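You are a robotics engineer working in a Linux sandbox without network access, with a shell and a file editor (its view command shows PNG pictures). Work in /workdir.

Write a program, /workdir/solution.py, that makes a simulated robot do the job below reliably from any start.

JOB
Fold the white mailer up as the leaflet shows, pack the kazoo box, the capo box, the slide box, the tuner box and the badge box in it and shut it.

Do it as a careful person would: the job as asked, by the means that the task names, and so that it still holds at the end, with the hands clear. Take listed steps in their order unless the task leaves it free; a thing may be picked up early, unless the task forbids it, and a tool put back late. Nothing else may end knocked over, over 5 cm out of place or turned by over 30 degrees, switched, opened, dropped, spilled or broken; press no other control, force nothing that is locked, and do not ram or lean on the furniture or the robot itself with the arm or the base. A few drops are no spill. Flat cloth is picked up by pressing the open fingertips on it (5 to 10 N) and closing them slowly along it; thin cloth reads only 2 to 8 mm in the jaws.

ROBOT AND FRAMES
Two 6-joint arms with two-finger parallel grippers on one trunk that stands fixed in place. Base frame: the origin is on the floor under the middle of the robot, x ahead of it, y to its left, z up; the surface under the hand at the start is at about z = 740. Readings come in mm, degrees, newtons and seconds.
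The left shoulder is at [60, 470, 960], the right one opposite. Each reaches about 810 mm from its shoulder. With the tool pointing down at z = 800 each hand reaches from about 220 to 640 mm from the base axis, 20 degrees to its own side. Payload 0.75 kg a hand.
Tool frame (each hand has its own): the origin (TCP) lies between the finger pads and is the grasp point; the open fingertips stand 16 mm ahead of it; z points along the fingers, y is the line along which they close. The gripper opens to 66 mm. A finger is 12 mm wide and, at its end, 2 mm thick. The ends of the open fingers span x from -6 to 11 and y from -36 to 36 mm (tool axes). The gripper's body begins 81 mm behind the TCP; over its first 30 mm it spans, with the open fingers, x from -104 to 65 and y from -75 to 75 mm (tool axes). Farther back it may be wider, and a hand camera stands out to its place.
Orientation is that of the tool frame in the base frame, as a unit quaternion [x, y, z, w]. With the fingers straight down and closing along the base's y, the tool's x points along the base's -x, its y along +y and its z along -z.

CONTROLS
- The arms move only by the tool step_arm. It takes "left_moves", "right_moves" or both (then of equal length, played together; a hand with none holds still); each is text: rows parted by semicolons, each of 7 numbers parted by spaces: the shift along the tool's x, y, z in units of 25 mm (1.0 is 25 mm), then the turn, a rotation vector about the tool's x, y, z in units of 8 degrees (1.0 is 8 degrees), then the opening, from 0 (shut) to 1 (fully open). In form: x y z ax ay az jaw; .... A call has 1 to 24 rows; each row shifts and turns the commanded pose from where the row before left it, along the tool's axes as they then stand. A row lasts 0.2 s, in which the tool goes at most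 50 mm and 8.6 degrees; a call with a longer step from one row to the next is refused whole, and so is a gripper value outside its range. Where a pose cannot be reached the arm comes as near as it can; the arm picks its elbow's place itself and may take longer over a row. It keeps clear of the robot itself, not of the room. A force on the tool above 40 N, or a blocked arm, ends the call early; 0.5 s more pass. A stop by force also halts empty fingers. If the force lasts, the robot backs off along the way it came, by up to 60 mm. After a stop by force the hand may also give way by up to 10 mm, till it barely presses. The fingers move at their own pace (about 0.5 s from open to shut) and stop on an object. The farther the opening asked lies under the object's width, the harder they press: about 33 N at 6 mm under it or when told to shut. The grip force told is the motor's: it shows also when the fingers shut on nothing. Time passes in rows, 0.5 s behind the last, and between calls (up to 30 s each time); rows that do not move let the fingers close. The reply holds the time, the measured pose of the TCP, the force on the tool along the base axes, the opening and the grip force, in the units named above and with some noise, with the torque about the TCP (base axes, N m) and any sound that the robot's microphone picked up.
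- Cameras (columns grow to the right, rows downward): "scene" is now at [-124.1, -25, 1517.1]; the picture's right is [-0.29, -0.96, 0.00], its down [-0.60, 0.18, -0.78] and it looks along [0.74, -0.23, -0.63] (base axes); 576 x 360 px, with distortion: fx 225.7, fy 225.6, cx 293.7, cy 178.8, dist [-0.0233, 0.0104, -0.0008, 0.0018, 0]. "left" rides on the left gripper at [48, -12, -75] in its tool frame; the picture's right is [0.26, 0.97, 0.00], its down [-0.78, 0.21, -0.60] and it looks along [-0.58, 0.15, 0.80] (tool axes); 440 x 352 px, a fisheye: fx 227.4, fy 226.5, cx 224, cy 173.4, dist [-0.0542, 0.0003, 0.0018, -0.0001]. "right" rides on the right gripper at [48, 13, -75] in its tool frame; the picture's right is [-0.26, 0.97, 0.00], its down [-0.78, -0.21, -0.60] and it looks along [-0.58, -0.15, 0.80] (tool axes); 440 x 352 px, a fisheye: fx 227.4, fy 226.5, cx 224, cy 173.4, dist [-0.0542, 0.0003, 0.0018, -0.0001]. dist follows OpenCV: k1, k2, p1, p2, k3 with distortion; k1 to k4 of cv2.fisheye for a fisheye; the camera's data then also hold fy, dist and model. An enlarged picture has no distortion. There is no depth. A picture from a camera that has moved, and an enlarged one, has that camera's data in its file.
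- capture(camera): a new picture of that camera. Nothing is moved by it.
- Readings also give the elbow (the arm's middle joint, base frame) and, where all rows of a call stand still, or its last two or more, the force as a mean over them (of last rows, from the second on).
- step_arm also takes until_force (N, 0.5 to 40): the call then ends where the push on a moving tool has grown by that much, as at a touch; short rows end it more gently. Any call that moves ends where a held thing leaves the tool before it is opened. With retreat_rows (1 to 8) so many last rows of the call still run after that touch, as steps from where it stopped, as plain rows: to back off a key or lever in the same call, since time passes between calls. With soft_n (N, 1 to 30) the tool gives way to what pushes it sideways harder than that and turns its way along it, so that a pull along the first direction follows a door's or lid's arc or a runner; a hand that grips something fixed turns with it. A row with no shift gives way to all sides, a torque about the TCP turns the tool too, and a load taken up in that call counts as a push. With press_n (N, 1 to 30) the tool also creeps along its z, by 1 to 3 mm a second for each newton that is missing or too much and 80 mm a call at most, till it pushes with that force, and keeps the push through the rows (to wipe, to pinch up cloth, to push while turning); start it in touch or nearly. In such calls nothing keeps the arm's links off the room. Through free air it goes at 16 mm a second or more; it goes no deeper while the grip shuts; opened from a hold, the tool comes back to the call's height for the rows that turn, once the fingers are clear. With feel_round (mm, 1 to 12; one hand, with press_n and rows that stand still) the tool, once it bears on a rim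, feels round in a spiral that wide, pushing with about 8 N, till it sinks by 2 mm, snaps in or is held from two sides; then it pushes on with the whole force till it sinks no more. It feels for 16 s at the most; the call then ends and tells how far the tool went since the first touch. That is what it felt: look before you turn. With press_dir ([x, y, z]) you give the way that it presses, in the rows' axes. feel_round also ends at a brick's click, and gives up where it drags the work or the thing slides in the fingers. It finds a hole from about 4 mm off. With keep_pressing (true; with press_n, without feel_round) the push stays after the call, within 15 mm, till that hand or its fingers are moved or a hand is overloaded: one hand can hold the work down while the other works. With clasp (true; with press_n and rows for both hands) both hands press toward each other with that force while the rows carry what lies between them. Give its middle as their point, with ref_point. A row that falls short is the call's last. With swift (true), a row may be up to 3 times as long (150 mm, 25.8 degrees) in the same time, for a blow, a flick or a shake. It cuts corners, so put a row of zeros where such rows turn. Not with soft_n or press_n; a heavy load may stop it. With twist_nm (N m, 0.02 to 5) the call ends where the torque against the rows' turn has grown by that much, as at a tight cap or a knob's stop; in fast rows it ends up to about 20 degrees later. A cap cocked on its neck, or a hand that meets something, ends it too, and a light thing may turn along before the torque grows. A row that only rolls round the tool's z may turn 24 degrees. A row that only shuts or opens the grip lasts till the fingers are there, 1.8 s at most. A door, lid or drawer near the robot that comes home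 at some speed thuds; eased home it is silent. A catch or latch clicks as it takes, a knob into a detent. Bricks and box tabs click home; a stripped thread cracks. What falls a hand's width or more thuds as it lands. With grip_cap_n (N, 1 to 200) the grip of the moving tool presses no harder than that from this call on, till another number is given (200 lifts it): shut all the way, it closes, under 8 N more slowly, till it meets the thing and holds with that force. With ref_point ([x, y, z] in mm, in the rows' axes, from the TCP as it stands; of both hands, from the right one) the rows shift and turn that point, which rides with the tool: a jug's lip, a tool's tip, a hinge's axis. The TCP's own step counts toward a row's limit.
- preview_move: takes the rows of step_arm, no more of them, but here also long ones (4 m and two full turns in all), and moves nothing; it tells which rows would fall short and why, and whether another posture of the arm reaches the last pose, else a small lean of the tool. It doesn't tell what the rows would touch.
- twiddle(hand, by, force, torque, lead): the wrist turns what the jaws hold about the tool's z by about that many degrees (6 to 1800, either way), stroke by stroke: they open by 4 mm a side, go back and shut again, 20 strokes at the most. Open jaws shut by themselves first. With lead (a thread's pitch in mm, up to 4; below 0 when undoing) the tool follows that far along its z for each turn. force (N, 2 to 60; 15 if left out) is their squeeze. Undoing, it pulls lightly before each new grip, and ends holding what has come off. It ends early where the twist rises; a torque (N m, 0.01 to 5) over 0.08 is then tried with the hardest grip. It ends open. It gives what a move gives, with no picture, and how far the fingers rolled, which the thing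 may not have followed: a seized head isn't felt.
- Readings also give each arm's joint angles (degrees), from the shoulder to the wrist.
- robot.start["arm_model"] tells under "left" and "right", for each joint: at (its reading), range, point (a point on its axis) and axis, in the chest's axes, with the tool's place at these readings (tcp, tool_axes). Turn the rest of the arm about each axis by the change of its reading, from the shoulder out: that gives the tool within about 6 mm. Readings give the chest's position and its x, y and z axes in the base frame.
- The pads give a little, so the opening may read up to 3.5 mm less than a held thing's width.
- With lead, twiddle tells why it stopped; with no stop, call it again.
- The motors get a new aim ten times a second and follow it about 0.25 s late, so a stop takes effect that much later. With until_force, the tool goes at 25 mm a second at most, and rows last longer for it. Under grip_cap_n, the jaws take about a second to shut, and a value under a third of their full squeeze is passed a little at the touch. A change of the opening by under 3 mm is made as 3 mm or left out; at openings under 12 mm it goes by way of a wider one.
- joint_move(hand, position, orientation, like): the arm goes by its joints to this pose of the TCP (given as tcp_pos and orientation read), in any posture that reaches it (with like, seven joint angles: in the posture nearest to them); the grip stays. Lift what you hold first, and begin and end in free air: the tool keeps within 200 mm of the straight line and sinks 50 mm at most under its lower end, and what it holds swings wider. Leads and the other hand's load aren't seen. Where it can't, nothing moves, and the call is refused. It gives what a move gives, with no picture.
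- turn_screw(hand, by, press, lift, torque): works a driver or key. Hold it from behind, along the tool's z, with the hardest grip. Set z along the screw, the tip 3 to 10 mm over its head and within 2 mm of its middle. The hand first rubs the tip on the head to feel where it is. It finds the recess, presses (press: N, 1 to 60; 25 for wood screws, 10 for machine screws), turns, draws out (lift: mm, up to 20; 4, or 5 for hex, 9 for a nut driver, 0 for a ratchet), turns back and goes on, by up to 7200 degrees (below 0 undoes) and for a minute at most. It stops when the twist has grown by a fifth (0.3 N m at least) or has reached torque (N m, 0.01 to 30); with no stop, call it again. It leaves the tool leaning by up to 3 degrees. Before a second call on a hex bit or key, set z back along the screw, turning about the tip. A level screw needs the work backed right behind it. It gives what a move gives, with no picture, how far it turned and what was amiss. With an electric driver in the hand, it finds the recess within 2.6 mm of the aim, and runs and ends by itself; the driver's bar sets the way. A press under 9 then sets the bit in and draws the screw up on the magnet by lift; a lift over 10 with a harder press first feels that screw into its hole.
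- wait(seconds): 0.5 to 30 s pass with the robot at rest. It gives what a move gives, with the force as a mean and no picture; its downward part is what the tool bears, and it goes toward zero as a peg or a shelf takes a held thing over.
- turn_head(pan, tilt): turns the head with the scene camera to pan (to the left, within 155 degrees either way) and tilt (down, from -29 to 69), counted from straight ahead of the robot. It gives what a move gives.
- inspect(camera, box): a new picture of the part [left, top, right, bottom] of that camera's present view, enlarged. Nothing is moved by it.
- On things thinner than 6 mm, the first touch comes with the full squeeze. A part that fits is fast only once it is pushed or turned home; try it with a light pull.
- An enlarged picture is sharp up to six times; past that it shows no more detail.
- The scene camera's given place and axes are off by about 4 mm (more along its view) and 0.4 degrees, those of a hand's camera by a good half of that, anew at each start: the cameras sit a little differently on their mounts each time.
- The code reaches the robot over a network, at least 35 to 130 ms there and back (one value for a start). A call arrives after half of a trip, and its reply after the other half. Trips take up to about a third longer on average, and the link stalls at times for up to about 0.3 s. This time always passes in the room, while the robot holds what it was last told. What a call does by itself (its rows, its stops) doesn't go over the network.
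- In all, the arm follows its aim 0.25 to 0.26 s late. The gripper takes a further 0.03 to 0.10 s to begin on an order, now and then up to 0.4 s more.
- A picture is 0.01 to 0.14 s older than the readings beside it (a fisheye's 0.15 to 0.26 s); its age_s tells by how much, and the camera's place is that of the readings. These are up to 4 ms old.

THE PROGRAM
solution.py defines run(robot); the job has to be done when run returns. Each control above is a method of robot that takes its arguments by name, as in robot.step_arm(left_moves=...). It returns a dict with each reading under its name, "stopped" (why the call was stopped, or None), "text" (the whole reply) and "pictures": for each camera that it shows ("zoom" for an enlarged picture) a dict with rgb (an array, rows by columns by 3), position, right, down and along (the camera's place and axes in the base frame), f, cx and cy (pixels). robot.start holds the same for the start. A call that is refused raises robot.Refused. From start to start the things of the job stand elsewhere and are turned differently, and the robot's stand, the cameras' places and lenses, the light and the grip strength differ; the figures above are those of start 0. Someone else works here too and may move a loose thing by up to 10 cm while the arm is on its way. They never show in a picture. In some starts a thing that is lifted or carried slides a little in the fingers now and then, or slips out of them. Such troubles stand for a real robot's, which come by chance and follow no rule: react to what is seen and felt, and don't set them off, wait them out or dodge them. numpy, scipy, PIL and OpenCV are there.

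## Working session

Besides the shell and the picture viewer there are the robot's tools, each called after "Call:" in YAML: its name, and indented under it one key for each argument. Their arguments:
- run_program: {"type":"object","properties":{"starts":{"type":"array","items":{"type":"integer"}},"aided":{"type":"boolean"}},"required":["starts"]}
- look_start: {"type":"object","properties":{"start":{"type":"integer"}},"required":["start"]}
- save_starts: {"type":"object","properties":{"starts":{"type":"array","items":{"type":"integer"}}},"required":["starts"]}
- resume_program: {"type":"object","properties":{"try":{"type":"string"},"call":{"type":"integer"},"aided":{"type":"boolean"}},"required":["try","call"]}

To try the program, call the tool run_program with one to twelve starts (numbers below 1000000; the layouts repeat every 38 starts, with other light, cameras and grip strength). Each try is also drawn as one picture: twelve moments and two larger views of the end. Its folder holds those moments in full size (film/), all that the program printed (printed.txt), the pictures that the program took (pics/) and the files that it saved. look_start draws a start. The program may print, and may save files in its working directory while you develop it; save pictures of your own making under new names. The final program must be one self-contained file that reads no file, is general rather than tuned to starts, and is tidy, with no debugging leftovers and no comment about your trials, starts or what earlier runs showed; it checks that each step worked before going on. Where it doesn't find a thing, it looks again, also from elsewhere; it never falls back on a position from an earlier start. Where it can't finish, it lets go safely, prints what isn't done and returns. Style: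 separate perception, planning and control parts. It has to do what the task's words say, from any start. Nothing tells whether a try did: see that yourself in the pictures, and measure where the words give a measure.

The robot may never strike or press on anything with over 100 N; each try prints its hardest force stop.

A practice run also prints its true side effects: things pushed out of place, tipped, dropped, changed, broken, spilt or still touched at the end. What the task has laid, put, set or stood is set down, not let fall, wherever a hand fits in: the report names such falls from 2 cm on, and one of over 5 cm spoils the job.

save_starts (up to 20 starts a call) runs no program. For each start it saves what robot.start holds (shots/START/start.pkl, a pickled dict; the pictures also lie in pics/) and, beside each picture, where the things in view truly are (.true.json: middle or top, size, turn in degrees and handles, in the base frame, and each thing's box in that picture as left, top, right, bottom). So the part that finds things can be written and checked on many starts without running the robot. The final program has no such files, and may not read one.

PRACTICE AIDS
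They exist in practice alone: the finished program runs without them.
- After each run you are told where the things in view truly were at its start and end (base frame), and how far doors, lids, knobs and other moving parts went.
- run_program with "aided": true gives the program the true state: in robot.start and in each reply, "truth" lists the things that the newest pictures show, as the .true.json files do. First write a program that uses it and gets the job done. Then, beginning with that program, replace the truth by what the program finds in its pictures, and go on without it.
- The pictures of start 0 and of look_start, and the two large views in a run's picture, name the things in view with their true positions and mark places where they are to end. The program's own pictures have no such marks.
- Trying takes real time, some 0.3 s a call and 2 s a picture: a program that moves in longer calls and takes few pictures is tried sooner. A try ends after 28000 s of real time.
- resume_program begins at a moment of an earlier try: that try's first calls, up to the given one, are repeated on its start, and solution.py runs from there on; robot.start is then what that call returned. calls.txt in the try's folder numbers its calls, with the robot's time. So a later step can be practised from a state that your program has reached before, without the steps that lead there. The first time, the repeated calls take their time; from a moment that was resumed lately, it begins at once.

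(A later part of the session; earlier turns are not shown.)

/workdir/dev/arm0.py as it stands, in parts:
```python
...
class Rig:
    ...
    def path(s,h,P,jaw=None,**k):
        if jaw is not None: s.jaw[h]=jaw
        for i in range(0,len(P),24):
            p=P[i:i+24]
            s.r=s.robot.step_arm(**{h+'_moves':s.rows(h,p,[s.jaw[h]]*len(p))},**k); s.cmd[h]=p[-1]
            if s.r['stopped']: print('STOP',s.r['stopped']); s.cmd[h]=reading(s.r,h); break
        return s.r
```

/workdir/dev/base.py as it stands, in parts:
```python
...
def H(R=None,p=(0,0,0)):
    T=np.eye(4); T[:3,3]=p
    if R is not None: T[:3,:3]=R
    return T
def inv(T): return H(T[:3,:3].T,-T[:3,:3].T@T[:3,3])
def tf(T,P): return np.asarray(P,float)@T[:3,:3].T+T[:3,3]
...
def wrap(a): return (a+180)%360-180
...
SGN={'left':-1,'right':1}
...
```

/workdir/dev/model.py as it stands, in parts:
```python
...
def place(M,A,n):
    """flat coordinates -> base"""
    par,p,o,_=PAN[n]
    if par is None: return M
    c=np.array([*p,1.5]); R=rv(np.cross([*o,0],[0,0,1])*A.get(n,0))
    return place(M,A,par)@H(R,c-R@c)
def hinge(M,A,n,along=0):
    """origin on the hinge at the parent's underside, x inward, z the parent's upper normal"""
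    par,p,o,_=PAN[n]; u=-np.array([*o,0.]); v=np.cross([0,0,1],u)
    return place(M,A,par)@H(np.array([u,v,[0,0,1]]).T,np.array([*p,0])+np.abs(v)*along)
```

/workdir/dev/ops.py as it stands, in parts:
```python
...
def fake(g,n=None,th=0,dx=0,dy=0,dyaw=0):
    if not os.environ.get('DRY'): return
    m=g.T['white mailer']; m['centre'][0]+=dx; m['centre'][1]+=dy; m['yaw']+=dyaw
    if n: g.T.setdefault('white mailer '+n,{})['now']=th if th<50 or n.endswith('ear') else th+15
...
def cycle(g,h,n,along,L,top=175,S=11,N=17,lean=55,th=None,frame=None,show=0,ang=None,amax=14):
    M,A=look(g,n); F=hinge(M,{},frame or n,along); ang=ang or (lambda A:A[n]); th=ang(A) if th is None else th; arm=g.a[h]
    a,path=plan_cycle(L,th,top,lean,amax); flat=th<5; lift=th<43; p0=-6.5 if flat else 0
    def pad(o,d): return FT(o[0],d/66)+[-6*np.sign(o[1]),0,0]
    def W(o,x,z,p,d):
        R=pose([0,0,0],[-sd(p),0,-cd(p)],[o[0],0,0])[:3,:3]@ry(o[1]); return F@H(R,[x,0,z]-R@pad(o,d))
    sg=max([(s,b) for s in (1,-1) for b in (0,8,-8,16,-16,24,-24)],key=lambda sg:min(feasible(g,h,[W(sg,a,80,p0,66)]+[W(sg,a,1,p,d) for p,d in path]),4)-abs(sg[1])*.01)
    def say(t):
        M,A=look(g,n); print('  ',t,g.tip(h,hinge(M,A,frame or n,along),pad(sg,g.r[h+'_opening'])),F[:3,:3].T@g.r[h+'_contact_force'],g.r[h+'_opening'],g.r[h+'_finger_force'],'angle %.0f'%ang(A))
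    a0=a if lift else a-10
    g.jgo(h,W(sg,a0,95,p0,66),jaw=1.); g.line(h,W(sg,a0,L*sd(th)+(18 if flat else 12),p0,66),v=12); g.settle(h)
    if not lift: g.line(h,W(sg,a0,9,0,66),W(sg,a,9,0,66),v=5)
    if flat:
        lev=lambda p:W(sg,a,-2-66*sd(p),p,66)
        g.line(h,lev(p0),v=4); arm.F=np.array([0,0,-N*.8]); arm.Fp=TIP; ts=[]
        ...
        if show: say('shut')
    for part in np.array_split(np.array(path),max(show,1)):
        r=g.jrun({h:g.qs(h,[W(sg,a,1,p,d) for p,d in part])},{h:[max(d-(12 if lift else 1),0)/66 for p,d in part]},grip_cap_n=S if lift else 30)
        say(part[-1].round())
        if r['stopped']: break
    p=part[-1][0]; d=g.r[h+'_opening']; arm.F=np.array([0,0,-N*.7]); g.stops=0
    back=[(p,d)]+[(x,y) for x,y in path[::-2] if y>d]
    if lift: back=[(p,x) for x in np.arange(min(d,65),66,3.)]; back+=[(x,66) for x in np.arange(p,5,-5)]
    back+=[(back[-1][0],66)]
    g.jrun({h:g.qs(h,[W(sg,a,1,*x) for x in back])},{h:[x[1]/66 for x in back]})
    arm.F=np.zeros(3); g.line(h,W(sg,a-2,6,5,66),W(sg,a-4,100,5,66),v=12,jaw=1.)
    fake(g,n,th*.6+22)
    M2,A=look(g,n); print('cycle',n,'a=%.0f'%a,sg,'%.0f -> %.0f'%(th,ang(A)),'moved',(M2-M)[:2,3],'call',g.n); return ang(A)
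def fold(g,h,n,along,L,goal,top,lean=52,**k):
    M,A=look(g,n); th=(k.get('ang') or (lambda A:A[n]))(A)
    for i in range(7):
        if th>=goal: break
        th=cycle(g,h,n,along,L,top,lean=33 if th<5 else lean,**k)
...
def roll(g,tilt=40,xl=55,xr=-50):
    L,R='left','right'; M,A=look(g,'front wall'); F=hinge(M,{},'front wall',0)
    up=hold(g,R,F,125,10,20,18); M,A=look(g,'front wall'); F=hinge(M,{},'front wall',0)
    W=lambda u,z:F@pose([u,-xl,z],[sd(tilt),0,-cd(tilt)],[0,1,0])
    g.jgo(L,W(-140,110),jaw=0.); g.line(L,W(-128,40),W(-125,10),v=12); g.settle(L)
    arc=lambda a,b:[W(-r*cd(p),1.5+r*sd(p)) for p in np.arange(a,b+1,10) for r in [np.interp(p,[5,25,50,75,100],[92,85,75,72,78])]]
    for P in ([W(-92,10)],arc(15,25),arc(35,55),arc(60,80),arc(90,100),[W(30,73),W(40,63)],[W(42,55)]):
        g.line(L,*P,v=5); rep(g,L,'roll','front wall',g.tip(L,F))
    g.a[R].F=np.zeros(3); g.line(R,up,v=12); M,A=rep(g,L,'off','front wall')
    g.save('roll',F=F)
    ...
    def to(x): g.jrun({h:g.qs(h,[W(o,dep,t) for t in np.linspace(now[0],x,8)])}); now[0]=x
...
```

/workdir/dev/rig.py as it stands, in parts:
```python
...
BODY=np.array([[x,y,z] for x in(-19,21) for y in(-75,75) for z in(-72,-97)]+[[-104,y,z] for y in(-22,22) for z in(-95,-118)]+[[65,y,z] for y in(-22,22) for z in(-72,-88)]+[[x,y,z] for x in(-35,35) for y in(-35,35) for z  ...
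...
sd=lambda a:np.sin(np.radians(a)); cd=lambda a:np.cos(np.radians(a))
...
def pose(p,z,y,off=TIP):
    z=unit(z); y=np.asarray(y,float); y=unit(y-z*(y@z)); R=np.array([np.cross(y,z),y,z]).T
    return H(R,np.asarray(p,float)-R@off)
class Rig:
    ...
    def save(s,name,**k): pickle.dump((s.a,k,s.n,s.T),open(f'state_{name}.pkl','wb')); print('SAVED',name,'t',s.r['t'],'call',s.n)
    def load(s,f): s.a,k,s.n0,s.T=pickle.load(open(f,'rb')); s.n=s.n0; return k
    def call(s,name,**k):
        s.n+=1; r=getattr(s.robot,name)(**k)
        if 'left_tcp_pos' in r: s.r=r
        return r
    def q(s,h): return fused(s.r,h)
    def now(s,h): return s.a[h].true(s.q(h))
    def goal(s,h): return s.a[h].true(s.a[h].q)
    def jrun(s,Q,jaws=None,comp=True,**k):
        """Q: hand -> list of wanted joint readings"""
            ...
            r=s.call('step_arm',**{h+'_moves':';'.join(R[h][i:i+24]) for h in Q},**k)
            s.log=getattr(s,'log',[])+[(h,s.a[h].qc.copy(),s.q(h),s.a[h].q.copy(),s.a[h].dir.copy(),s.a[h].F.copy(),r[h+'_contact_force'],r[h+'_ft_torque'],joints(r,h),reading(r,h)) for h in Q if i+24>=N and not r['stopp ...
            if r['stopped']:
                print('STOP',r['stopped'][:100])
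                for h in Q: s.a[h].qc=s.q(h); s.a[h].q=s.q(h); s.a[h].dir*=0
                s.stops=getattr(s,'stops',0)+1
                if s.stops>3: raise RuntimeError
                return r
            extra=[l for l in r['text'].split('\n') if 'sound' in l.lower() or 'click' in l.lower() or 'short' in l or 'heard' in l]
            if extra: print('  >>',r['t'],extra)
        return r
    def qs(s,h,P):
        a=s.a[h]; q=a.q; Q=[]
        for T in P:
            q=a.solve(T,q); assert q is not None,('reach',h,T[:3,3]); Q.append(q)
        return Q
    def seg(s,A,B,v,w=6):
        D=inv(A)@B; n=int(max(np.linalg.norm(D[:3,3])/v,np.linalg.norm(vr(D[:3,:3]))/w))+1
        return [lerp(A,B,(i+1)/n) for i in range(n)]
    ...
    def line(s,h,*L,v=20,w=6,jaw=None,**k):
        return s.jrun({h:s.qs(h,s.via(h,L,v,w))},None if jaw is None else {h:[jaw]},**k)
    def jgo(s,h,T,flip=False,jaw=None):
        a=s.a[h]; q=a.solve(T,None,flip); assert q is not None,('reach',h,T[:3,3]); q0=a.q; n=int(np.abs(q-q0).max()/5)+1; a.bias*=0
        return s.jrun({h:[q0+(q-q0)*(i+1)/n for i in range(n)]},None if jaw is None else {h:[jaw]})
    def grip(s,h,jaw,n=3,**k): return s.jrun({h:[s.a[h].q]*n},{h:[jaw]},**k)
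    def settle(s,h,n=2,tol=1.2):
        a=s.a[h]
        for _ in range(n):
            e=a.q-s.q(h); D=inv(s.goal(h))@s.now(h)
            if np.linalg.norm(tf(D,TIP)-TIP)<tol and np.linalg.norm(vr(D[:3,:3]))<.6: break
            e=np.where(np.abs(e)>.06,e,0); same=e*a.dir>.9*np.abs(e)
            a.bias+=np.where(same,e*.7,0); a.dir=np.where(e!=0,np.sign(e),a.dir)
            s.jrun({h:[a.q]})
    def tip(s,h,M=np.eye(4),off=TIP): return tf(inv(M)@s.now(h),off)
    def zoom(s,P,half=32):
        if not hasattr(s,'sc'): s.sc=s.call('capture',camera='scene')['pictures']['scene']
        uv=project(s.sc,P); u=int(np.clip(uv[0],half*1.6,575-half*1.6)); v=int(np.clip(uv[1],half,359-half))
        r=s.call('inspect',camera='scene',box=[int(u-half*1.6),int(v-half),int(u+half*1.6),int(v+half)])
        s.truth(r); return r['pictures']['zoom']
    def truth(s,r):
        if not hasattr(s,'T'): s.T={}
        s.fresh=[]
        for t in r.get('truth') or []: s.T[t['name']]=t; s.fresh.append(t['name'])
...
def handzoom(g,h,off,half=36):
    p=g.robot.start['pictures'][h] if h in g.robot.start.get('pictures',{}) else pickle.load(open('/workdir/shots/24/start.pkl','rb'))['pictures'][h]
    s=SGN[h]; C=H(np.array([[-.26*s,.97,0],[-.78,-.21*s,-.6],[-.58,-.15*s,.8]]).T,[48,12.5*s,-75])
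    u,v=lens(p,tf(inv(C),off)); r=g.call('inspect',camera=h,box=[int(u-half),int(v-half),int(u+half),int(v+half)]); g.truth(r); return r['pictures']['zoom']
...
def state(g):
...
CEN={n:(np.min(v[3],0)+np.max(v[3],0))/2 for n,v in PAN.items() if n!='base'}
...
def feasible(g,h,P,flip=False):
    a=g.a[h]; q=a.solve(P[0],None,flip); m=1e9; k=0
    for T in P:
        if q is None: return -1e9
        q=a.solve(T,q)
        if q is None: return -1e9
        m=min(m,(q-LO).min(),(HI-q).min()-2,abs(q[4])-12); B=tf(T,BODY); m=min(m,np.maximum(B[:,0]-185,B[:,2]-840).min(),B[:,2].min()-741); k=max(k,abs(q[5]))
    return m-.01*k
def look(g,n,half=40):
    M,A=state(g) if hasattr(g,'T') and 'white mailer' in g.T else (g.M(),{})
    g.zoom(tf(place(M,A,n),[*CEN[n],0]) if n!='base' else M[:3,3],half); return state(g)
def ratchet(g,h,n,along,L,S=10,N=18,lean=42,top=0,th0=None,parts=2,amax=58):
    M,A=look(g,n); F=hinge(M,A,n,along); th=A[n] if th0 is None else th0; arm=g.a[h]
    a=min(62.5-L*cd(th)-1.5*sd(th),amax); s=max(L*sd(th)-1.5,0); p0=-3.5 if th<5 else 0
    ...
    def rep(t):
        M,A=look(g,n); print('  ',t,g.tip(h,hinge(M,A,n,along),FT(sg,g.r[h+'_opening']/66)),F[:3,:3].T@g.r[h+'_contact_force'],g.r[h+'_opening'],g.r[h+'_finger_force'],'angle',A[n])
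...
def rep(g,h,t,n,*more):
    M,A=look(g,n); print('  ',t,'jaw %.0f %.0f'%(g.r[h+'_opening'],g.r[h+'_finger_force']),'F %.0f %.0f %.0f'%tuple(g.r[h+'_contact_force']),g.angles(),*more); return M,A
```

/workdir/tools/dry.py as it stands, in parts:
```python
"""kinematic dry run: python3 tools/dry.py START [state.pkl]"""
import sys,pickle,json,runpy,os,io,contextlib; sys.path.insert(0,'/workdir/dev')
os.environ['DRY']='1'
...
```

View /workdir/view/a.png

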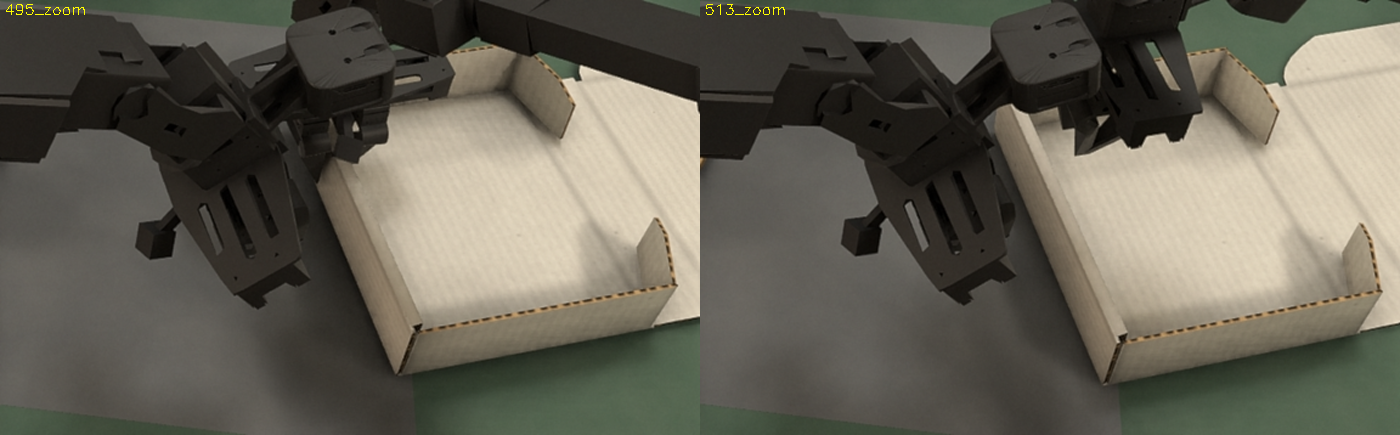

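```bash
cd /workdir; python3 - <<'E'
s=open('dev/rig.py').read()
s=s.replace("""        if 'left_tcp_pos' in r: s.r=r
""","""        if 'left_tcp_pos' in r: s.r=r
        x=[l for l in r.get('text','').split('\\n') if any(w in l.lower() for w in('sound','click','heard','thud','microph'))]
        if x: print('  SOUND',r.get('t'),x,[k for k in r if 'sound' in k or 'hear' in k])
""").replace("if 'sound' in l.lower() or 'click' in l.lower() or 'short' in l or 'heard' in l]","if 'short' in l]")
open('dev/rig.py','w').write(s)
E
cat > solution.py <<'E'
import sys; sys.path.insert(0,'/workdir/dev')
from ops import *
def run(robot):
    g=Rig(robot); g.load('/workdir/runs/045_start24/state_1.pkl'); L='left'; R=h='right'; a=g.a[R]
    g.line(L,H(None,[-30,150,60])@g.goal(L))
    def peek():
        M,A=look(g,'front wall'); F=hinge(M,{},'front wall',0)
        T=F@pose([45,-58,60],[-sd(15),0,-cd(15)],[0,1,0]); T=T if tf(inv(F)@T,[50,0,0])[0]>60 else F@pose([45,-58,60],[-sd(15),0,-cd(15)],[0,-1,0])
        g.jgo(R,H(None,[0,0,50])@T,jaw=1.); g.line(R,T); handzoom(g,R,tf(inv(g.now(R))@F,[8,-58,6]),50); g.line(R,H(None,[0,0,50])@T); return F
    F=peek()
    say=lambda t:rep(g,R,t,'front wall',g.tip(R,F))
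    def W(z,p,d=9,o=o0): return F@pose([3.4,0,z],[-sd(p),0,-cd(p)],[o,0,0])
    g.jgo(R,W(100,0),jaw=.5); g.line(R,W(65,0)); g.settle(R); g.line(R,W(9,0),v=6); g.settle(R); g.grip(R,0,6); say('shut')
    for p in (5,10,15): g.line(R,W(9,p),w=2); say(p)
    g.grip(R,.6); say('open'); g.line(R,W(100,0)); peek(); g.save('0')
o0=-1
E
python3 tools/dry.py 24 runs/045_start24/state_1.pkl; sed -i 's/^o0=-1/o0=1/' solution.py;  python3 tools/dry.py 24 runs/045_start24/state_1.pkl
```

```text
dry ok 17 calls 140 rows
   shut jaw 0 0 F 0 0 -0 fw=90 iw=108 lbe=75 lfe=90 ls=88 rbe=68 rfe=90 rs=88 wt=70 M=442,-202,741 -161 [ 2.   1.  11.3]
   5 jaw 0 0 F 0 0 -0  M=442,-202,741 -161 [ 0.   9.2 31.7]
   10 jaw 0 0 F 0 0 -0  M=442,-202,741 -161 [ 0.4  9.3 31.5]

  File "/workdir/tools/dry.py", line 36, in <module>
  File "/workdir/solution.py", line 14, in run
  File "/workdir/dev/rig.py", line 98, in line
  File "/workdir/dev/rig.py", line 54, in jrun
AssertionError: ('limit', 'right', array([  38.4,   39.5,   90.6,   22.5,   44.7, -174.7]))
```

```bash
cd /workdir; sed -i 's/^o0=1/o0=-1/' solution.py;  python3 tools/dry.py 24 runs/045_start24/state_1.pkl
```

```text
dry ok 17 calls 140 rows
```

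Call:
resume_program:
  try: "runs/045_start24"
  call: 452
  aided: true

```text
start 24: the program ran to its end; ended at 700 s after 30 calls; force stops 0; side effects: none; picture: runs/046_start24/film.png
truly, at the start (base frame, mm): white mailer middle [394.0, -132.0, 741.0], turned -165.0 degrees; kazoo box middle [549.0, 202.0, 760.0], turned -100.0 degrees; white mailer inside top [395.0, -134.0, 743.0], turned -165.0 degrees; capo box middle [478.0, 219.0, 759.0], turned -107.0 degrees; slide box middle [407.0, 236.0, 761.0], turned -98.0 degrees; tuner box middle [342.0, 297.0, 760.0], turned -106.0 degrees; badge box middle [322.0, 211.0, 758.0], turned -99.0 degrees; white mailer front wall middle [364.0, -18.0, 741.0], turned to -0.0 degrees (shut 90.0, open 0.0); order board middle [434.0, 230.0, 744.0], turned -103.0 degrees; white mailer wall top middle [357.0, 11.0, 741.0], turned to -0.0 degrees (shut 90.0, open 0.0); white mailer inner wall middle [349.0, 39.0, 741.0], turned to -0.0 degrees (shut 90.0, open 0.0); white mailer right front ear middle [236.0, -52.0, 741.0], turned to -0.0 degrees (shut 90.0, open 0.0); white mailer right side middle [265.0, -166.0, 741.0], turned to 0.0 degrees (shut 90.0, open 0.0); white mailer left front ear middle [493.0, 15.0, 741.0], turned to -0.0 degrees (shut 90.0, open 0.0); white mailer left side middle [523.0, -99.0, 741.0], turned to 0.0 degrees (shut 90.0, open 0.0); white mailer back wall middle [424.0, -247.0, 741.0], turned to -0.0 degrees (shut 90.0, open 0.0)
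truly, at the end (base frame, mm): white mailer middle [443.0, -203.0, 742.0], turned -161.0 degrees; white mailer inside top [444.0, -205.0, 743.0], turned -161.0 degrees; capo box middle [478.0, 219.0, 759.0], turned -107.0 degrees; slide box middle [407.0, 236.0, 761.0], turned -98.0 degrees; tuner box middle [342.0, 297.0, 760.0], turned -106.0 degrees; badge box middle [322.0, 211.0, 758.0], turned -99.0 degrees; white mailer wall top middle [415.0, -119.0, 795.0], turned to 79.4 degrees (shut 90.0, open 0.0); white mailer right front ear middle [341.0, -145.0, 769.0], turned to 89.6 degrees (shut 90.0, open 0.0); white mailer right side middle [342.0, -238.0, 768.0], turned to 88.8 degrees (shut 90.0, open 0.0); white mailer inner wall middle [416.0, -123.0, 770.0], turned to 99.7 degrees (shut 90.0, open 0.0); white mailer front wall middle [414.0, -116.0, 768.0], turned to 89.6 degrees (shut 90.0, open 0.0); white mailer right back ear middle [400.0, -323.0, 769.0], turned to 67.9 degrees (shut 90.0, open 0.0); white mailer left side middle [545.0, -168.0, 768.0], turned to 88.8 degrees (shut 90.0, open 0.0); white mailer back wall middle [482.0, -315.0, 742.0], turned to -0.0 degrees (shut 90.0, open 0.0); white mailer left back ear middle [549.0, -268.0, 769.0], turned to 74.9 degrees (shut 90.0, open 0.0); order board middle [434.0, 230.0, 744.0], turned -103.0 degrees
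truly, parts that move: white mailer front wall turns from 90 (shut) to 0 (open) degrees: -0 at the start, -0 to 90.5 on the way, 89.6 at the end; white mailer wall top turns from 90 (shut) to 0 (open) degrees: -0 at the start, -0 to 80 on the way, 79.4 at the end; white mailer inner wall turns from 90 (shut) to 0 (open) degrees: -0 at the start, -0 to 111.5 on the way, 99.7 at the end; white mailer right front ear turns from 90 (shut) to 0 (open) degrees: -0 at the start, -0 to 90 on the way, 89.6 at the end; white mailer right side turns from 90 (shut) to 0 (open) degrees: 0 at the start, 0 to 88.8 on the way, 88.8 at the end; white mailer left front ear turns from 90 (shut) to 0 (open) degrees: -0 at the start, -0 to -0 on the way, -0 at the end; white mailer left side turns from 90 (shut) to 0 (open) degrees: 0 at the start, 0 to 88.8 on the way, 88.8 at the end; white mailer back wall turns from 90 (shut) to 0 (open) degrees: -0 at the start, -0 to 3.7 on the way, -0 at the end
   shut jaw 8 32 F -7 -7 2 fw=90 iw=112 lbe=75 ls=88 rbe=68 rfe=90 rs=88 wt=68 M=443,-205,742 -161 [3.4 0.6 9.1]
   5 jaw 8 33 F 9 8 -1 bw=1 iw=107 wt=73 M=443,-203,743 -161 tilt 1 [ 1.5  0.5 12.5]
   10 jaw 10 33 F 9 8 4 bw=2 iw=103 wt=78 M=443,-204,746 -161 tilt 2 [ 1.5  1.7 16.4]
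  SOUND 689.9 ['heard: click, click'] ['heard']
   15 jaw 12 33 F 9 7 6 bw=4 iw=100 wt=80 M=444,-203,747 -161 tilt 4 [ 0.5  2.3 20.2]
   open jaw 39 0 F -0 1 -1 bw=-0 fw=90 M=443,-203,742 -161 [ 0.9  2.5 19.4]
SAVED 0 t 700.4 call 482
```

```bash
cd /workdir; cat >> dev/ops.py <<'E'
def carry(g,h,x,y,yaw,n='right side',at=10):
    M,A=look(g,'base'); s=-1 if 'left' in n else 1; M2=H(rz(yaw),[x,y,740])
    def W(o,M,dep): return place(M,{n:89},n)@pose([s*(158.8-dep),at,1.5],[-s*cd(o[1]),-sd(o[1]),0],[0,0,o[0]])
    Ms=g.seg(M,M2,12,3)
    o=max([(a,b) for a in(1,-1) for b in(0,15,-15,30,-30)],key=lambda o:min(feasible(g,h,[W(o,M,-60)]+[W(o,m,22) for m in Ms]+[W(o,M2,-60)]),8)-abs(o[1])*.01)
    g.jgo(h,W(o,M,-60),jaw=.5); g.line(h,W(o,M,22),v=10); g.settle(h); g.grip(h,0,n=5,grip_cap_n=200)
    g.jrun({h:g.qs(h,[W(o,m,22) for m in Ms])}); g.settle(h); g.grip(h,.4); g.line(h,W(o,M2,-60),v=12)
    m=g.T['white mailer']; fake(g,dx=x-m['centre'][0],dy=y-m['centre'][1],dyaw=yaw-m['yaw']); rep(g,h,'carried','base')
E
cat > solution.py <<'E'
import sys; sys.path.insert(0,'/workdir/dev')
from ops import *
def run(robot):
    g=Rig(robot); g.load('/workdir/runs/046_start24/state_0.pkl'); L='left'; R=h='right'; a=g.a[R]
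    carry(g,R,420,-190,-175)
    fold(g,R,'left lid wing',8,45,81,172,N=23,S=7.5); g.save('0')
    fold(g,R,'right lid wing',8,45,81,172,N=23,S=7.5); g.save('1')
    fold(g,R,'lid flap',0,46,50,120,N=23,S=7.5); g.save('2')
E
python3 tools/dry.py 24 runs/046_start24/state_0.pkl
```

```text
-0.2] 43.03926 0.0 angle 0
cycle left lid wing a=14 (1, 16) 0 -> 22 moved [0. 0.] call 522
   [51. 43.] [ 30.8   0.9 -19.5] [-0.2 -0.4 -0.2] 31.32294 0.0 angle 22
cycle left lid wing a=14 (1, 16) 22 -> 35 moved [0. 0.] call 534
   [51. 34.] [ 30.6   0.9 -19.3] [-0.2 -0.4 -0.2] 22.16346 0.0 angle 35

  File "/workdir/solution.py", line 6, in run
  File "/workdir/dev/ops.py", line 81, in fold
  File "/workdir/dev/ops.py", line 73, in cycle
  File "/workdir/dev/rig.py", line 55, in jrun
AssertionError: ('table', 'right', np.float64(742.26091195662))
```

```bash
cd /workdir; python3 - <<'E'
s=open('dev/ops.py').read()
s=s.replace("""    def say(t):
        M,A=look(g,n); print('  ',t,g.tip(h,hinge""","""    path=[x for x in path if tf(W(sg,a,1,*x),BODY)[:,2].min()>745]
    def say(t):
        M,A=look(g,n); print('  ',t,g.tip(h,hinge""")
s=s.replace("[W(sg,a,1,p,d) for p,d in path]),4)-abs(sg[1])*.01)","[W(sg,a,1,p,d) for p,d in path if p<47]),4)-abs(sg[1])*.01)")
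open('dev/ops.py','w').write(s)
E
python3 tools/dry.py 24 runs/046_start24/state_0.pkl
```

```text
-0.2] 43.03926 0.0 angle 0
cycle left lid wing a=14 (1, 16) 0 -> 22 moved [0. 0.] call 522
   [51. 43.] [ 30.8   0.9 -19.5] [-0.2 -0.4 -0.2] 31.32294 0.0 angle 22
cycle left lid wing a=14 (1, 16) 22 -> 35 moved [0. 0.] call 534
   [51. 34.] [ 30.6   0.9 -19.3] [-0.2 -0.4 -0.2] 22.16346 0.0 angle 35

  File "/workdir/solution.py", line 6, in run
  File "/workdir/dev/ops.py", line 82, in fold
  File "/workdir/dev/ops.py", line 74, in cycle
  File "/workdir/dev/rig.py", line 55, in jrun
AssertionError: ('table', 'right', np.float64(742.26091195662))
```

```bash
cd /workdir; python3 - <<'E'
s=open('dev/ops.py').read()
s=s.replace("    back+=[(back[-1][0],66)]\n","    back+=[(back[-1][0],66)]; back=[(min(x,45+y/8),y) for x,y in back]\n")
open('dev/ops.py','w').write(s)
E
python3 tools/dry.py 24 runs/046_start24/state_0.pkl
```

```text
call 674
   [30. 11.] [40.4 -0.3 -6.9] [ 0.2  0.4 -0.2] 10.29204 0.0 angle 66
cycle right lid wing a=44 (1, 0) 66 -> 76 moved [0. 0.] call 686
   [12. 25.] [44.9 -0.1 -1. ] [ 0.2  0.4 -0.2] 24.35334 0.0 angle 76
cycle right lid wing a=52 (1, 0) 76 -> 83 moved [0. 0.] call 698
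SAVED 1 t 0.0 call 698

  File "/workdir/tools/dry.py", line 36, in <module>
  File "/workdir/solution.py", line 8, in run
  File "/workdir/dev/ops.py", line 79, in fold
  File "/workdir/dev/ops.py", line 79, in <lambda>
KeyError: 'lid flap'
```

```bash
cd /workdir; sed -i 's/lambda A:A\[n\]/lambda A:A.get(n,0)/g' dev/ops.py; python3 tools/dry.py 24 runs/046_start24/state_0.pkl; grep -ho '"name": "white[^"]*"' shots/*/pics/*.true.json | sort | uniq -c
```

```text
dry ok 231 calls 1847 rows
     78 "name": "white mailer back wall"
    114 "name": "white mailer front wall"
    108 "name": "white mailer inner wall"
    114 "name": "white mailer inside"
     12 "name": "white mailer left back ear"
     90 "name": "white mailer left front ear"
     72 "name": "white mailer left side"
      6 "name": "white mailer lid"
     60 "name": "white mailer right back ear"
    105 "name": "white mailer right front ear"
      6 "name": "white mailer right lid wing"
    114 "name": "white mailer right side"
    111 "name": "white mailer wall top"
    114 "name": "white mailer"
```

```bash
cd /workdir; sed -i "s/    carry(g,R,420,-190,-175)/    carry(g,R,420,-190,-175); g.save('c'); look(g,'lid flap'); look(g,'left lid wing'); print([n[13:] for n in g.T if n.startswith('white')]); assert os.environ.get('DRY') or 'white mailer lid flap' in g.T/" solution.py;  python3 tools/dry.py 24 runs/046_start24/state_0.pkl
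```

```text
dry ok 231 calls 1847 rows
```

Call:
resume_program:
  try: "runs/046_start24"
  call: 482
  aided: true

```text
start 24: the program crashed; ended at 721 s after 15 calls; force stops 0; side effects: none; picture: runs/047_start24/film.png
truly, at the start (base frame, mm): white mailer middle [394.0, -132.0, 741.0], turned -165.0 degrees; kazoo box middle [549.0, 202.0, 760.0], turned -100.0 degrees; white mailer inside top [395.0, -134.0, 743.0], turned -165.0 degrees; capo box middle [478.0, 219.0, 759.0], turned -107.0 degrees; slide box middle [407.0, 236.0, 761.0], turned -98.0 degrees; tuner box middle [342.0, 297.0, 760.0], turned -106.0 degrees; badge box middle [322.0, 211.0, 758.0], turned -99.0 degrees; white mailer front wall middle [364.0, -18.0, 741.0], turned to -0.0 degrees (shut 90.0, open 0.0); order board middle [434.0, 230.0, 744.0], turned -103.0 degrees; white mailer wall top middle [357.0, 11.0, 741.0], turned to -0.0 degrees (shut 90.0, open 0.0); white mailer inner wall middle [349.0, 39.0, 741.0], turned to -0.0 degrees (shut 90.0, open 0.0); white mailer right front ear middle [236.0, -52.0, 741.0], turned to -0.0 degrees (shut 90.0, open 0.0); white mailer right side middle [265.0, -166.0, 741.0], turned to 0.0 degrees (shut 90.0, open 0.0); white mailer left front ear middle [493.0, 15.0, 741.0], turned to -0.0 degrees (shut 90.0, open 0.0); white mailer left side middle [523.0, -99.0, 741.0], turned to 0.0 degrees (shut 90.0, open 0.0); white mailer back wall middle [424.0, -247.0, 741.0], turned to -0.0 degrees (shut 90.0, open 0.0)
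truly, at the end (base frame, mm): white mailer middle [417.0, -189.0, 741.0], turned -175.0 degrees; white mailer inside top [417.0, -191.0, 743.0], turned -175.0 degrees; slide box middle [407.0, 236.0, 761.0], turned -98.0 degrees; tuner box middle [342.0, 297.0, 760.0], turned -106.0 degrees; badge box middle [322.0, 211.0, 758.0], turned -99.0 degrees; white mailer right side middle [310.0, -198.0, 768.0], turned to 88.7 degrees (shut 90.0, open 0.0); white mailer right back ear middle [345.0, -295.0, 769.0], turned to 67.9 degrees (shut 90.0, open 0.0); white mailer right front ear middle [332.0, -107.0, 769.0], turned to 89.6 degrees (shut 90.0, open 0.0); white mailer wall top middle [409.0, -101.0, 795.0], turned to 79.4 degrees (shut 90.0, open 0.0); white mailer inner wall middle [410.0, -105.0, 770.0], turned to 99.7 degrees (shut 90.0, open 0.0); white mailer front wall middle [409.0, -98.0, 768.0], turned to 89.6 degrees (shut 90.0, open 0.0); white mailer back wall middle [426.0, -307.0, 742.0], turned to 0.0 degrees (shut 90.0, open 0.0); white mailer left back ear middle [503.0, -278.0, 769.0], turned to 74.9 degrees (shut 90.0, open 0.0); white mailer left side middle [523.0, -180.0, 768.0], turned to 88.8 degrees (shut 90.0, open 0.0); white mailer right lid wing middle [314.0, -433.0, 742.0], turned to 0.3 degrees (shut 90.0, open 0.0); white mailer lid middle [436.0, -420.0, 742.0], turned to -0.0 degrees (shut 90.0, open 0.0)
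truly, parts that move: white mailer front wall turns from 90 (shut) to 0 (open) degrees: -0 at the start, -0 to 90.5 on the way, 89.6 at the end; white mailer wall top turns from 90 (shut) to 0 (open) degrees: -0 at the start, -0 to 80 on the way, 79.4 at the end; white mailer inner wall turns from 90 (shut) to 0 (open) degrees: -0 at the start, -0 to 111.5 on the way, 99.7 at the end; white mailer right front ear turns from 90 (shut) to 0 (open) degrees: -0 at the start, -0 to 89.6 on the way, 89.6 at the end; white mailer right side turns from 90 (shut) to 0 (open) degrees: 0 at the start, 0 to 88.8 on the way, 88.7 at the end; white mailer left front ear turns from 90 (shut) to 0 (open) degrees: -0 at the start, -0 to -0 on the way, -0 at the end; white mailer left side turns from 90 (shut) to 0 (open) degrees: 0 at the start, 0 to 88.8 on the way, 88.8 at the end; white mailer back wall turns from 90 (shut) to 0 (open) degrees: -0 at the start, -0 to 3.7 on the way, 0 at the end
   carried jaw 27 0 F -1 -1 -6 fw=90 iw=100 lbe=75 ls=89 rbe=68 rfe=90 rs=89 wt=79 M=417,-189,741 -175
SAVED c t 720.9 call 495
['', 'inside', 'front wall', 'wall top', 'inner wall', 'right front ear', 'right side', 'left front ear', 'left side', 'back wall', 'right back ear', 'left back ear', 'left lid wing', 'lid', 'right lid wing']
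Traceback (most recent call last):
  File "solution.py", line 5, in run
    carry(g,R,420,-190,-175); g.save('c'); look(g,'lid flap'); look(g,'left lid wing'); print([n[13:] for n in g.T if n.startswith('white')]); assert os.environ.get('DRY') or 'white mailer lid flap' in g.T
                                                                                                                                                      ^^^^^^^^^^^^^^^^^^^^^^^^^^^^^^^^^^^^^^^^^^^^^^^^^^^^^^^
AssertionError
```

```bash
cd /workdir; python3 - <<'E'
s=open('dev/rig.py').read()
s=s.replace("""else M[:3,3],half); return state(g)""","""else M[:3,3],half)
    if 'white mailer '+n not in g.fresh and n!='base': g.zoom(tf(place(M,A,n),[*CEN[n],0]),8)
    return state(g)""")
open('dev/rig.py','w').write(s)
E
cat > solution.py <<'E'
import sys; sys.path.insert(0,'/workdir/dev')
from ops import *
def run(robot):
    g=Rig(robot); g.load('/workdir/runs/047_start24/state_c.pkl'); L='left'; R=h='right'; a=g.a[R]
    look(g,'lid flap'); print(g.fresh)
    fold(g,R,'left lid wing',8,45,81,172,N=23,S=7.5); g.save('0')
    fold(g,R,'right lid wing',8,45,81,172,N=23,S=7.5); g.save('1')
    if 'white mailer lid flap' in g.T: fold(g,R,'lid flap',0,46,50,120,N=23,S=7.5); g.save('2')
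E
python3 tools/dry.py 24 runs/047_start24/state_c.pkl
```

```text
dry ok 162 calls 1339 rows
```

Call:
resume_program:
  try: "runs/047_start24"
  call: 495
  aided: true

```text
start 24: the program ran to its end; ended at 1205 s after 294 calls; force stops 3, the hardest at 46 N; side effects: none; picture: runs/048_start24/film.png
truly, at the start (base frame, mm): white mailer middle [394.0, -132.0, 741.0], turned -165.0 degrees; kazoo box middle [549.0, 202.0, 760.0], turned -100.0 degrees; white mailer inside top [395.0, -134.0, 743.0], turned -165.0 degrees; capo box middle [478.0, 219.0, 759.0], turned -107.0 degrees; slide box middle [407.0, 236.0, 761.0], turned -98.0 degrees; tuner box middle [342.0, 297.0, 760.0], turned -106.0 degrees; badge box middle [322.0, 211.0, 758.0], turned -99.0 degrees; white mailer front wall middle [364.0, -18.0, 741.0], turned to -0.0 degrees (shut 90.0, open 0.0); order board middle [434.0, 230.0, 744.0], turned -103.0 degrees; white mailer wall top middle [357.0, 11.0, 741.0], turned to -0.0 degrees (shut 90.0, open 0.0); white mailer inner wall middle [349.0, 39.0, 741.0], turned to -0.0 degrees (shut 90.0, open 0.0); white mailer right front ear middle [236.0, -52.0, 741.0], turned to -0.0 degrees (shut 90.0, open 0.0); white mailer right side middle [265.0, -166.0, 741.0], turned to 0.0 degrees (shut 90.0, open 0.0); white mailer left front ear middle [493.0, 15.0, 741.0], turned to -0.0 degrees (shut 90.0, open 0.0); white mailer left side middle [523.0, -99.0, 741.0], turned to 0.0 degrees (shut 90.0, open 0.0); white mailer back wall middle [424.0, -247.0, 741.0], turned to -0.0 degrees (shut 90.0, open 0.0)
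truly, at the end (base frame, mm): white mailer middle [400.0, -169.0, 741.0], turned -178.0 degrees; kazoo box middle [549.0, 202.0, 760.0], turned -100.0 degrees; white mailer inside top [400.0, -170.0, 743.0], turned -178.0 degrees; capo box middle [478.0, 219.0, 759.0], turned -107.0 degrees; slide box middle [407.0, 236.0, 761.0], turned -98.0 degrees; tuner box middle [342.0, 297.0, 760.0], turned -106.0 degrees; badge box middle [322.0, 211.0, 758.0], turned -99.0 degrees; white mailer lid flap middle [414.0, -497.0, 760.0], turned to 58.5 degrees (shut 90.0, open 0.0); white mailer lid middle [410.0, -400.0, 741.0], turned to 0.0 degrees (shut 90.0, open 0.0); white mailer left lid wing middle [512.0, -399.0, 762.0], turned to 89.8 degrees (shut 90.0, open 0.0); white mailer right lid wing middle [309.0, -408.0, 762.0], turned to 90.7 degrees (shut 90.0, open 0.0); white mailer wall top middle [396.0, -80.0, 795.0], turned to 79.6 degrees (shut 90.0, open 0.0); white mailer back wall middle [405.0, -287.0, 741.0], turned to -0.0 degrees (shut 90.0, open 0.0); white mailer front wall middle [396.0, -77.0, 768.0], turned to 89.6 degrees (shut 90.0, open 0.0); white mailer right back ear middle [324.0, -271.0, 769.0], turned to 67.8 degrees (shut 90.0, open 0.0); white mailer left back ear middle [483.0, -261.0, 769.0], turned to 74.7 degrees (shut 90.0, open 0.0)
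truly, parts that move: white mailer front wall turns from 90 (shut) to 0 (open) degrees: -0 at the start, -0 to 89.6 on the way, 89.6 at the end; white mailer wall top turns from 90 (shut) to 0 (open) degrees: -0 at the start, -0 to 79.6 on the way, 79.6 at the end; white mailer inner wall turns from 90 (shut) to 0 (open) degrees: -0 at the start, -0 to 99.7 on the way, 99.5 at the end; white mailer right front ear turns from 90 (shut) to 0 (open) degrees: -0 at the start, -0 to 89.6 on the way, 89.6 at the end; white mailer right side turns from 90 (shut) to 0 (open) degrees: 0 at the start, 0 to 88.8 on the way, 88.7 at the end; white mailer left front ear turns from 90 (shut) to 0 (open) degrees: -0 at the start, -0 to -0 on the way, -0 at the end; white mailer left side turns from 90 (shut) to 0 (open) degrees: 0 at the start, 0 to 88.8 on the way, 88.7 at the end; white mailer back wall turns from 90 (shut) to 0 (open) degrees: -0 at the start, -0.2 to 0.1 on the way, -0 at the end
3
   [46.  8.] [34.8 -2.  -0.4] [-7.9 -0.9 17.9] 7.8 12.1 angle 168
cycle left lid wing a=40 (1, 16) 60 -> 90 moved [-10.  -3.] call 566
SAVED 0 t 843.1 call 566
STOP stopped in row 3 (right hand): the force on the tool passed its limit at 40 N (the readings are from
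   level -2.0 [ 35.  77.  94.  80.  94.  88.  78.  66.  66. -54.]
   [34. 55.] [11.5 -1.2  0.9] [-10.    6.3  21.4] 49.6 5.7 angle 44
cycle right lid wing a=14 (1, 0) 0 -> 18 moved [ 0. -3.] call 591
   [51. 45.] [11.6 -0.2  1.1] [-16.1   1.5  20.9] 41.5 5.9 angle 82
cycle right lid wing a=14 (1, 0) 18 -> 40 moved [-2.  0.] call 605
STOP stopped in row 3 (right hand): the force on the tool passed its limit at 40 N (the readings are from
   [51. 30.] [13.5 -0.   1.5] [ 0.2 -0.8 11.7] 40.3 0.0 angle 44
STOP stopped in row 3 (right hand): the force on the tool passed its limit at 46 N (the readings are from
cycle right lid wing a=14 (1, 0) 40 -> 40 moved [3. 1.] call 617
   [51. 30.] [5.4 0.1 1.5] [-10.9   0.1   8. ] 17.1 1.2 angle 114
cycle right lid wing a=14 (1, 0) 40 -> 58 moved [2. 2.] call 632
   [46.  9.] [19.2 -0.1  0.7] [-16.1  -0.9  22.8] 9.9 0.0 angle 139
cycle right lid wing a=39 (1, 0) 58 -> 77 moved [8. 3.] call 646
   [10. 26.] [53.5 -1.   0.8] [ 6.9  0.8 13. ] 24.6 0.0 angle 169
cycle right lid wing a=53 (1, 0) 77 -> 91 moved [-1.  0.] call 659
SAVED 1 t 1002.4 call 659
   level -2.0 [ 40.  36.  48.  41.  32.  35.  26.   3. -16. -62.]
   [34. 56.] [13.5 -0.3  0.3] [-0.6  3.8 16.3] 43.5 0.0 angle 2
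cycle lid flap a=14 (1, 0) 1 -> 2 moved [-1. -2.] call 682
   level -2.5 [ 54.  55.  50.  46.  38.  42.  17.  29. -54.]
   [33. 56.] [13.6 -0.6  0.4] [ 1.7  5.3 17.8] 42.9 0.0 angle 5
cycle lid flap a=14 (1, 0) 2 -> 5 moved [ 0. -2.] call 703
   level -2.5 [ 55.  38.  45.  40.  23.  21.  22.  26. -20.]
   [33. 56.] [11.9 -0.6  0.5] [-1.3  5.3 15.1] 44.4 0.1 angle 5
cycle lid flap a=14 (1, 0) 5 -> 5 moved [ 0. -2.] call 725
   level -2.5 [ 36.  44.  41.  37.  32.  16.  24.  18. -27.]
   [33. 56.] [9.7 0.1 0.4] [-1.4  7.5 18.9] 43.8 0.0 angle 6
cycle lid flap a=14 (1, 0) 5 -> 6 moved [0. 1.] call 747
   [51. 51.] [ 1.  -1.8  1. ] [-6.6  6.4 16.8] 41.5 7.4 angle 55
cycle lid flap a=14 (1, 0) 6 -> 26 moved [-2.  8.] call 761
   [51. 42.] [2.9 1.  1. ] [-8.1  6.8 16.7] 36.2 5.1 angle 80
cycle lid flap a=14 (1, 0) 26 -> 39 moved [-1.  7.] call 774
   [51. 32.] [5.7 2.  0.8] [-7.4  7.1 13.1] 20.0 0.1 angle 112
cycle lid flap a=14 (1, 0) 39 -> 58 moved [0. 4.] call 789
SAVED 2 t 1205.1 call 789
```

```bash
cd /workdir; cat >> dev/ops.py <<'E'
SLOT={'kazoo box':(-68,5),'capo box':(-4,32),'slide box':(62,38),'tuner box':(62,-32),'badge box':(-4,-38)}
def shift(g,h,name,to,yaw,high):
    g.zoom(g.T[name]['centre'],12); b=g.T[name]; c=np.array([*b['centre'][:2],b['foot_top_z'][0]]); w=b['size'][1]
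    W=lambda p,a,z:pose(np.add(p,[0,0,6+z]),[0,0,-1],[-sd(a),cd(a),0])
    def best(p,a): return max((a,a+180),key=lambda a:feasible(g,h,[W(p,a,0),W(p,a,high)]))
    a0,a1=best(c,b['yaw']),best(to,yaw); jaw=min(w+18,66)/66
    g.jgo(h,W(c,a0,high),jaw=jaw); g.line(h,W(c,a0,30),v=12); g.settle(h); g.line(h,W(c,a0,0),v=6); g.grip(h,0,6,grip_cap_n=15)
    g.line(h,W(c,a0,high),v=10); o=g.r[h+'_opening']; g.jgo(h,W(to,a1,high)); g.line(h,W(to,a1,25),v=10); g.settle(h); g.line(h,W(to,a1,-1),v=4)
    g.grip(h,(w+12)/66); g.line(h,W(to,a1,high),v=12)
    if os.environ.get('DRY'): b['centre'][:2]=to[:2]; b['yaw']=yaw; b['foot_top_z'][0]=to[2]
    g.zoom(to,14); b=g.T[name]; print(h,name,o,np.array(b['centre'][:2])-to[:2],wrap(2*(b['yaw']-yaw))/2,b['tilt'])
def home(g,h): g.jgo(h,pose([300,-300*SGN[h],960],[0,0,-1],[0,1,0]))
E
cat > solution.py <<'E'
import sys; sys.path.insert(0,'/workdir/dev')
from ops import *
def run(robot):
    g=Rig(robot); g.load('/workdir/runs/048_start24/state_2.pkl'); L='left'; R=h='right'
    home(g,R); home(g,L); g.truth(g.call('capture',camera='scene')); g.zoom([430,230,750])
    for n,s in SLOT.items():
        shift(g,L,n,np.array([370,10,740.]),0,50); home(g,L)
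        M,A=look(g,'base'); shift(g,R,n,tf(M,[*s,3]),g.T['white mailer']['yaw']+90,75); home(g,R)
    g.save('0')
E
python3 - <<'E'
import pickle,sys; sys.path.insert(0,'dev')
from rig import *
a,_,_,T=pickle.load(open('runs/048_start24/state_2.pkl','rb')); print([k for k in T if not k.startswith('white')])
E
python3 tools/dry.py 24 runs/048_start24/state_2.pkl
```

```text
['kazoo box', 'capo box', 'slide box', 'tuner box', 'badge box', 'order board', 'blue t-shirt']
dry ok 113 calls 942 rows
```

Call:
resume_program:
  try: "runs/048_start24"
  call: 789
  aided: true

```text
start 24: the program ran to its end; ended at 1505 s after 180 calls; force stops 3, the hardest at 46 N; side effects: none; picture: runs/049_start24/film.png
truly, at the start (base frame, mm): white mailer middle [394.0, -132.0, 741.0], turned -165.0 degrees; kazoo box middle [549.0, 202.0, 760.0], turned -100.0 degrees; white mailer inside top [395.0, -134.0, 743.0], turned -165.0 degrees; capo box middle [478.0, 219.0, 759.0], turned -107.0 degrees; slide box middle [407.0, 236.0, 761.0], turned -98.0 degrees; tuner box middle [342.0, 297.0, 760.0], turned -106.0 degrees; badge box middle [322.0, 211.0, 758.0], turned -99.0 degrees; white mailer front wall middle [364.0, -18.0, 741.0], turned to -0.0 degrees (shut 90.0, open 0.0); order board middle [434.0, 230.0, 744.0], turned -103.0 degrees; white mailer wall top middle [357.0, 11.0, 741.0], turned to -0.0 degrees (shut 90.0, open 0.0); white mailer inner wall middle [349.0, 39.0, 741.0], turned to -0.0 degrees (shut 90.0, open 0.0); white mailer right front ear middle [236.0, -52.0, 741.0], turned to -0.0 degrees (shut 90.0, open 0.0); white mailer right side middle [265.0, -166.0, 741.0], turned to 0.0 degrees (shut 90.0, open 0.0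); white mailer left front ear middle [493.0, 15.0, 741.0], turned to -0.0 degrees (shut 90.0, open 0.0); white mailer left side middle [523.0, -99.0, 741.0], turned to 0.0 degrees (shut 90.0, open 0.0); white mailer back wall middle [424.0, -247.0, 741.0], turned to -0.0 degrees (shut 90.0, open 0.0)
truly, at the end (base frame, mm): white mailer middle [396.0, -168.0, 741.0], turned -177.0 degrees; kazoo box middle [464.0, -171.0, 754.0], turned 92.0 degrees; white mailer inside top [396.0, -169.0, 743.0], turned -177.0 degrees; capo box middle [403.0, -200.0, 753.0], turned -88.0 degrees; slide box middle [338.0, -212.0, 755.0], turned 92.0 degrees; tuner box middle [334.0, -141.0, 754.0], turned 92.0 degrees; badge box middle [396.0, -132.0, 752.0], turned -87.0 degrees; white mailer right back ear middle [322.0, -271.0, 769.0], turned to 67.8 degrees (shut 90.0, open 0.0); white mailer right lid wing middle [307.0, -407.0, 762.0], turned to 90.7 degrees (shut 90.0, open 0.0); white mailer right side middle [289.0, -173.0, 768.0], turned to 88.6 degrees (shut 90.0, open 0.0); white mailer back wall middle [403.0, -286.0, 741.0], turned to 0.0 degrees (shut 90.0, open 0.0); white mailer lid middle [409.0, -399.0, 741.0], turned to 0.0 degrees (shut 90.0, open 0.0); white mailer left back ear middle [480.0, -259.0, 769.0], turned to 74.7 degrees (shut 90.0, open 0.0); order board middle [434.0, 230.0, 744.0], turned -103.0 degrees; white mailer wall top middle [391.0, -79.0, 795.0], turned to 79.6 degrees (shut 90.0, open 0.0); white mailer right front ear middle [314.0, -83.0, 769.0], turned to 89.6 degrees (shut 90.0, open 0.0)
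truly, parts that move: white mailer front wall turns from 90 (shut) to 0 (open) degrees: -0 at the start, -0 to 89.6 on the way, 89.6 at the end; white mailer wall top turns from 90 (shut) to 0 (open) degrees: -0 at the start, -0 to 79.6 on the way, 79.6 at the end; white mailer inner wall turns from 90 (shut) to 0 (open) degrees: -0 at the start, -0 to 99.7 on the way, 99.5 at the end; white mailer right front ear turns from 90 (shut) to 0 (open) degrees: -0 at the start, -0 to 89.6 on the way, 89.6 at the end; white mailer right side turns from 90 (shut) to 0 (open) degrees: 0 at the start, 0 to 88.7 on the way, 88.6 at the end; white mailer left front ear turns from 90 (shut) to 0 (open) degrees: -0 at the start, -0 to -0 on the way, -0 at the end; white mailer left side turns from 90 (shut) to 0 (open) degrees: 0 at the start, 0 to 88.8 on the way, 88.7 at the end; white mailer back wall turns from 90 (shut) to 0 (open) degrees: -0 at the start, -0.2 to -0 on the way, 0 at the end
left kazoo box 27.0 [0. 2.] 0.0 0
right kazoo box 27.0 [-2.2  0. ] 0.0 0
left capo box 39.4 [1. 3.] -1.0 0
right capo box 39.4 [-0.3 -0.2] 0.0 0
left slide box 25.5 [2. 4.] 0.0 0
right slide box 25.5 [ 0.3 -3.4] 0.0 0
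left tuner box 39.4 [3. 1.] 0.0 0
right tuner box 39.4 [-3.7 -2.4] 0.0 0
left badge box 41.2 [3. 1.] 0.0 0
right badge box 41.2 [-1.9 -2.2] 0.0 0
SAVED 0 t 1505.3 call 969
```

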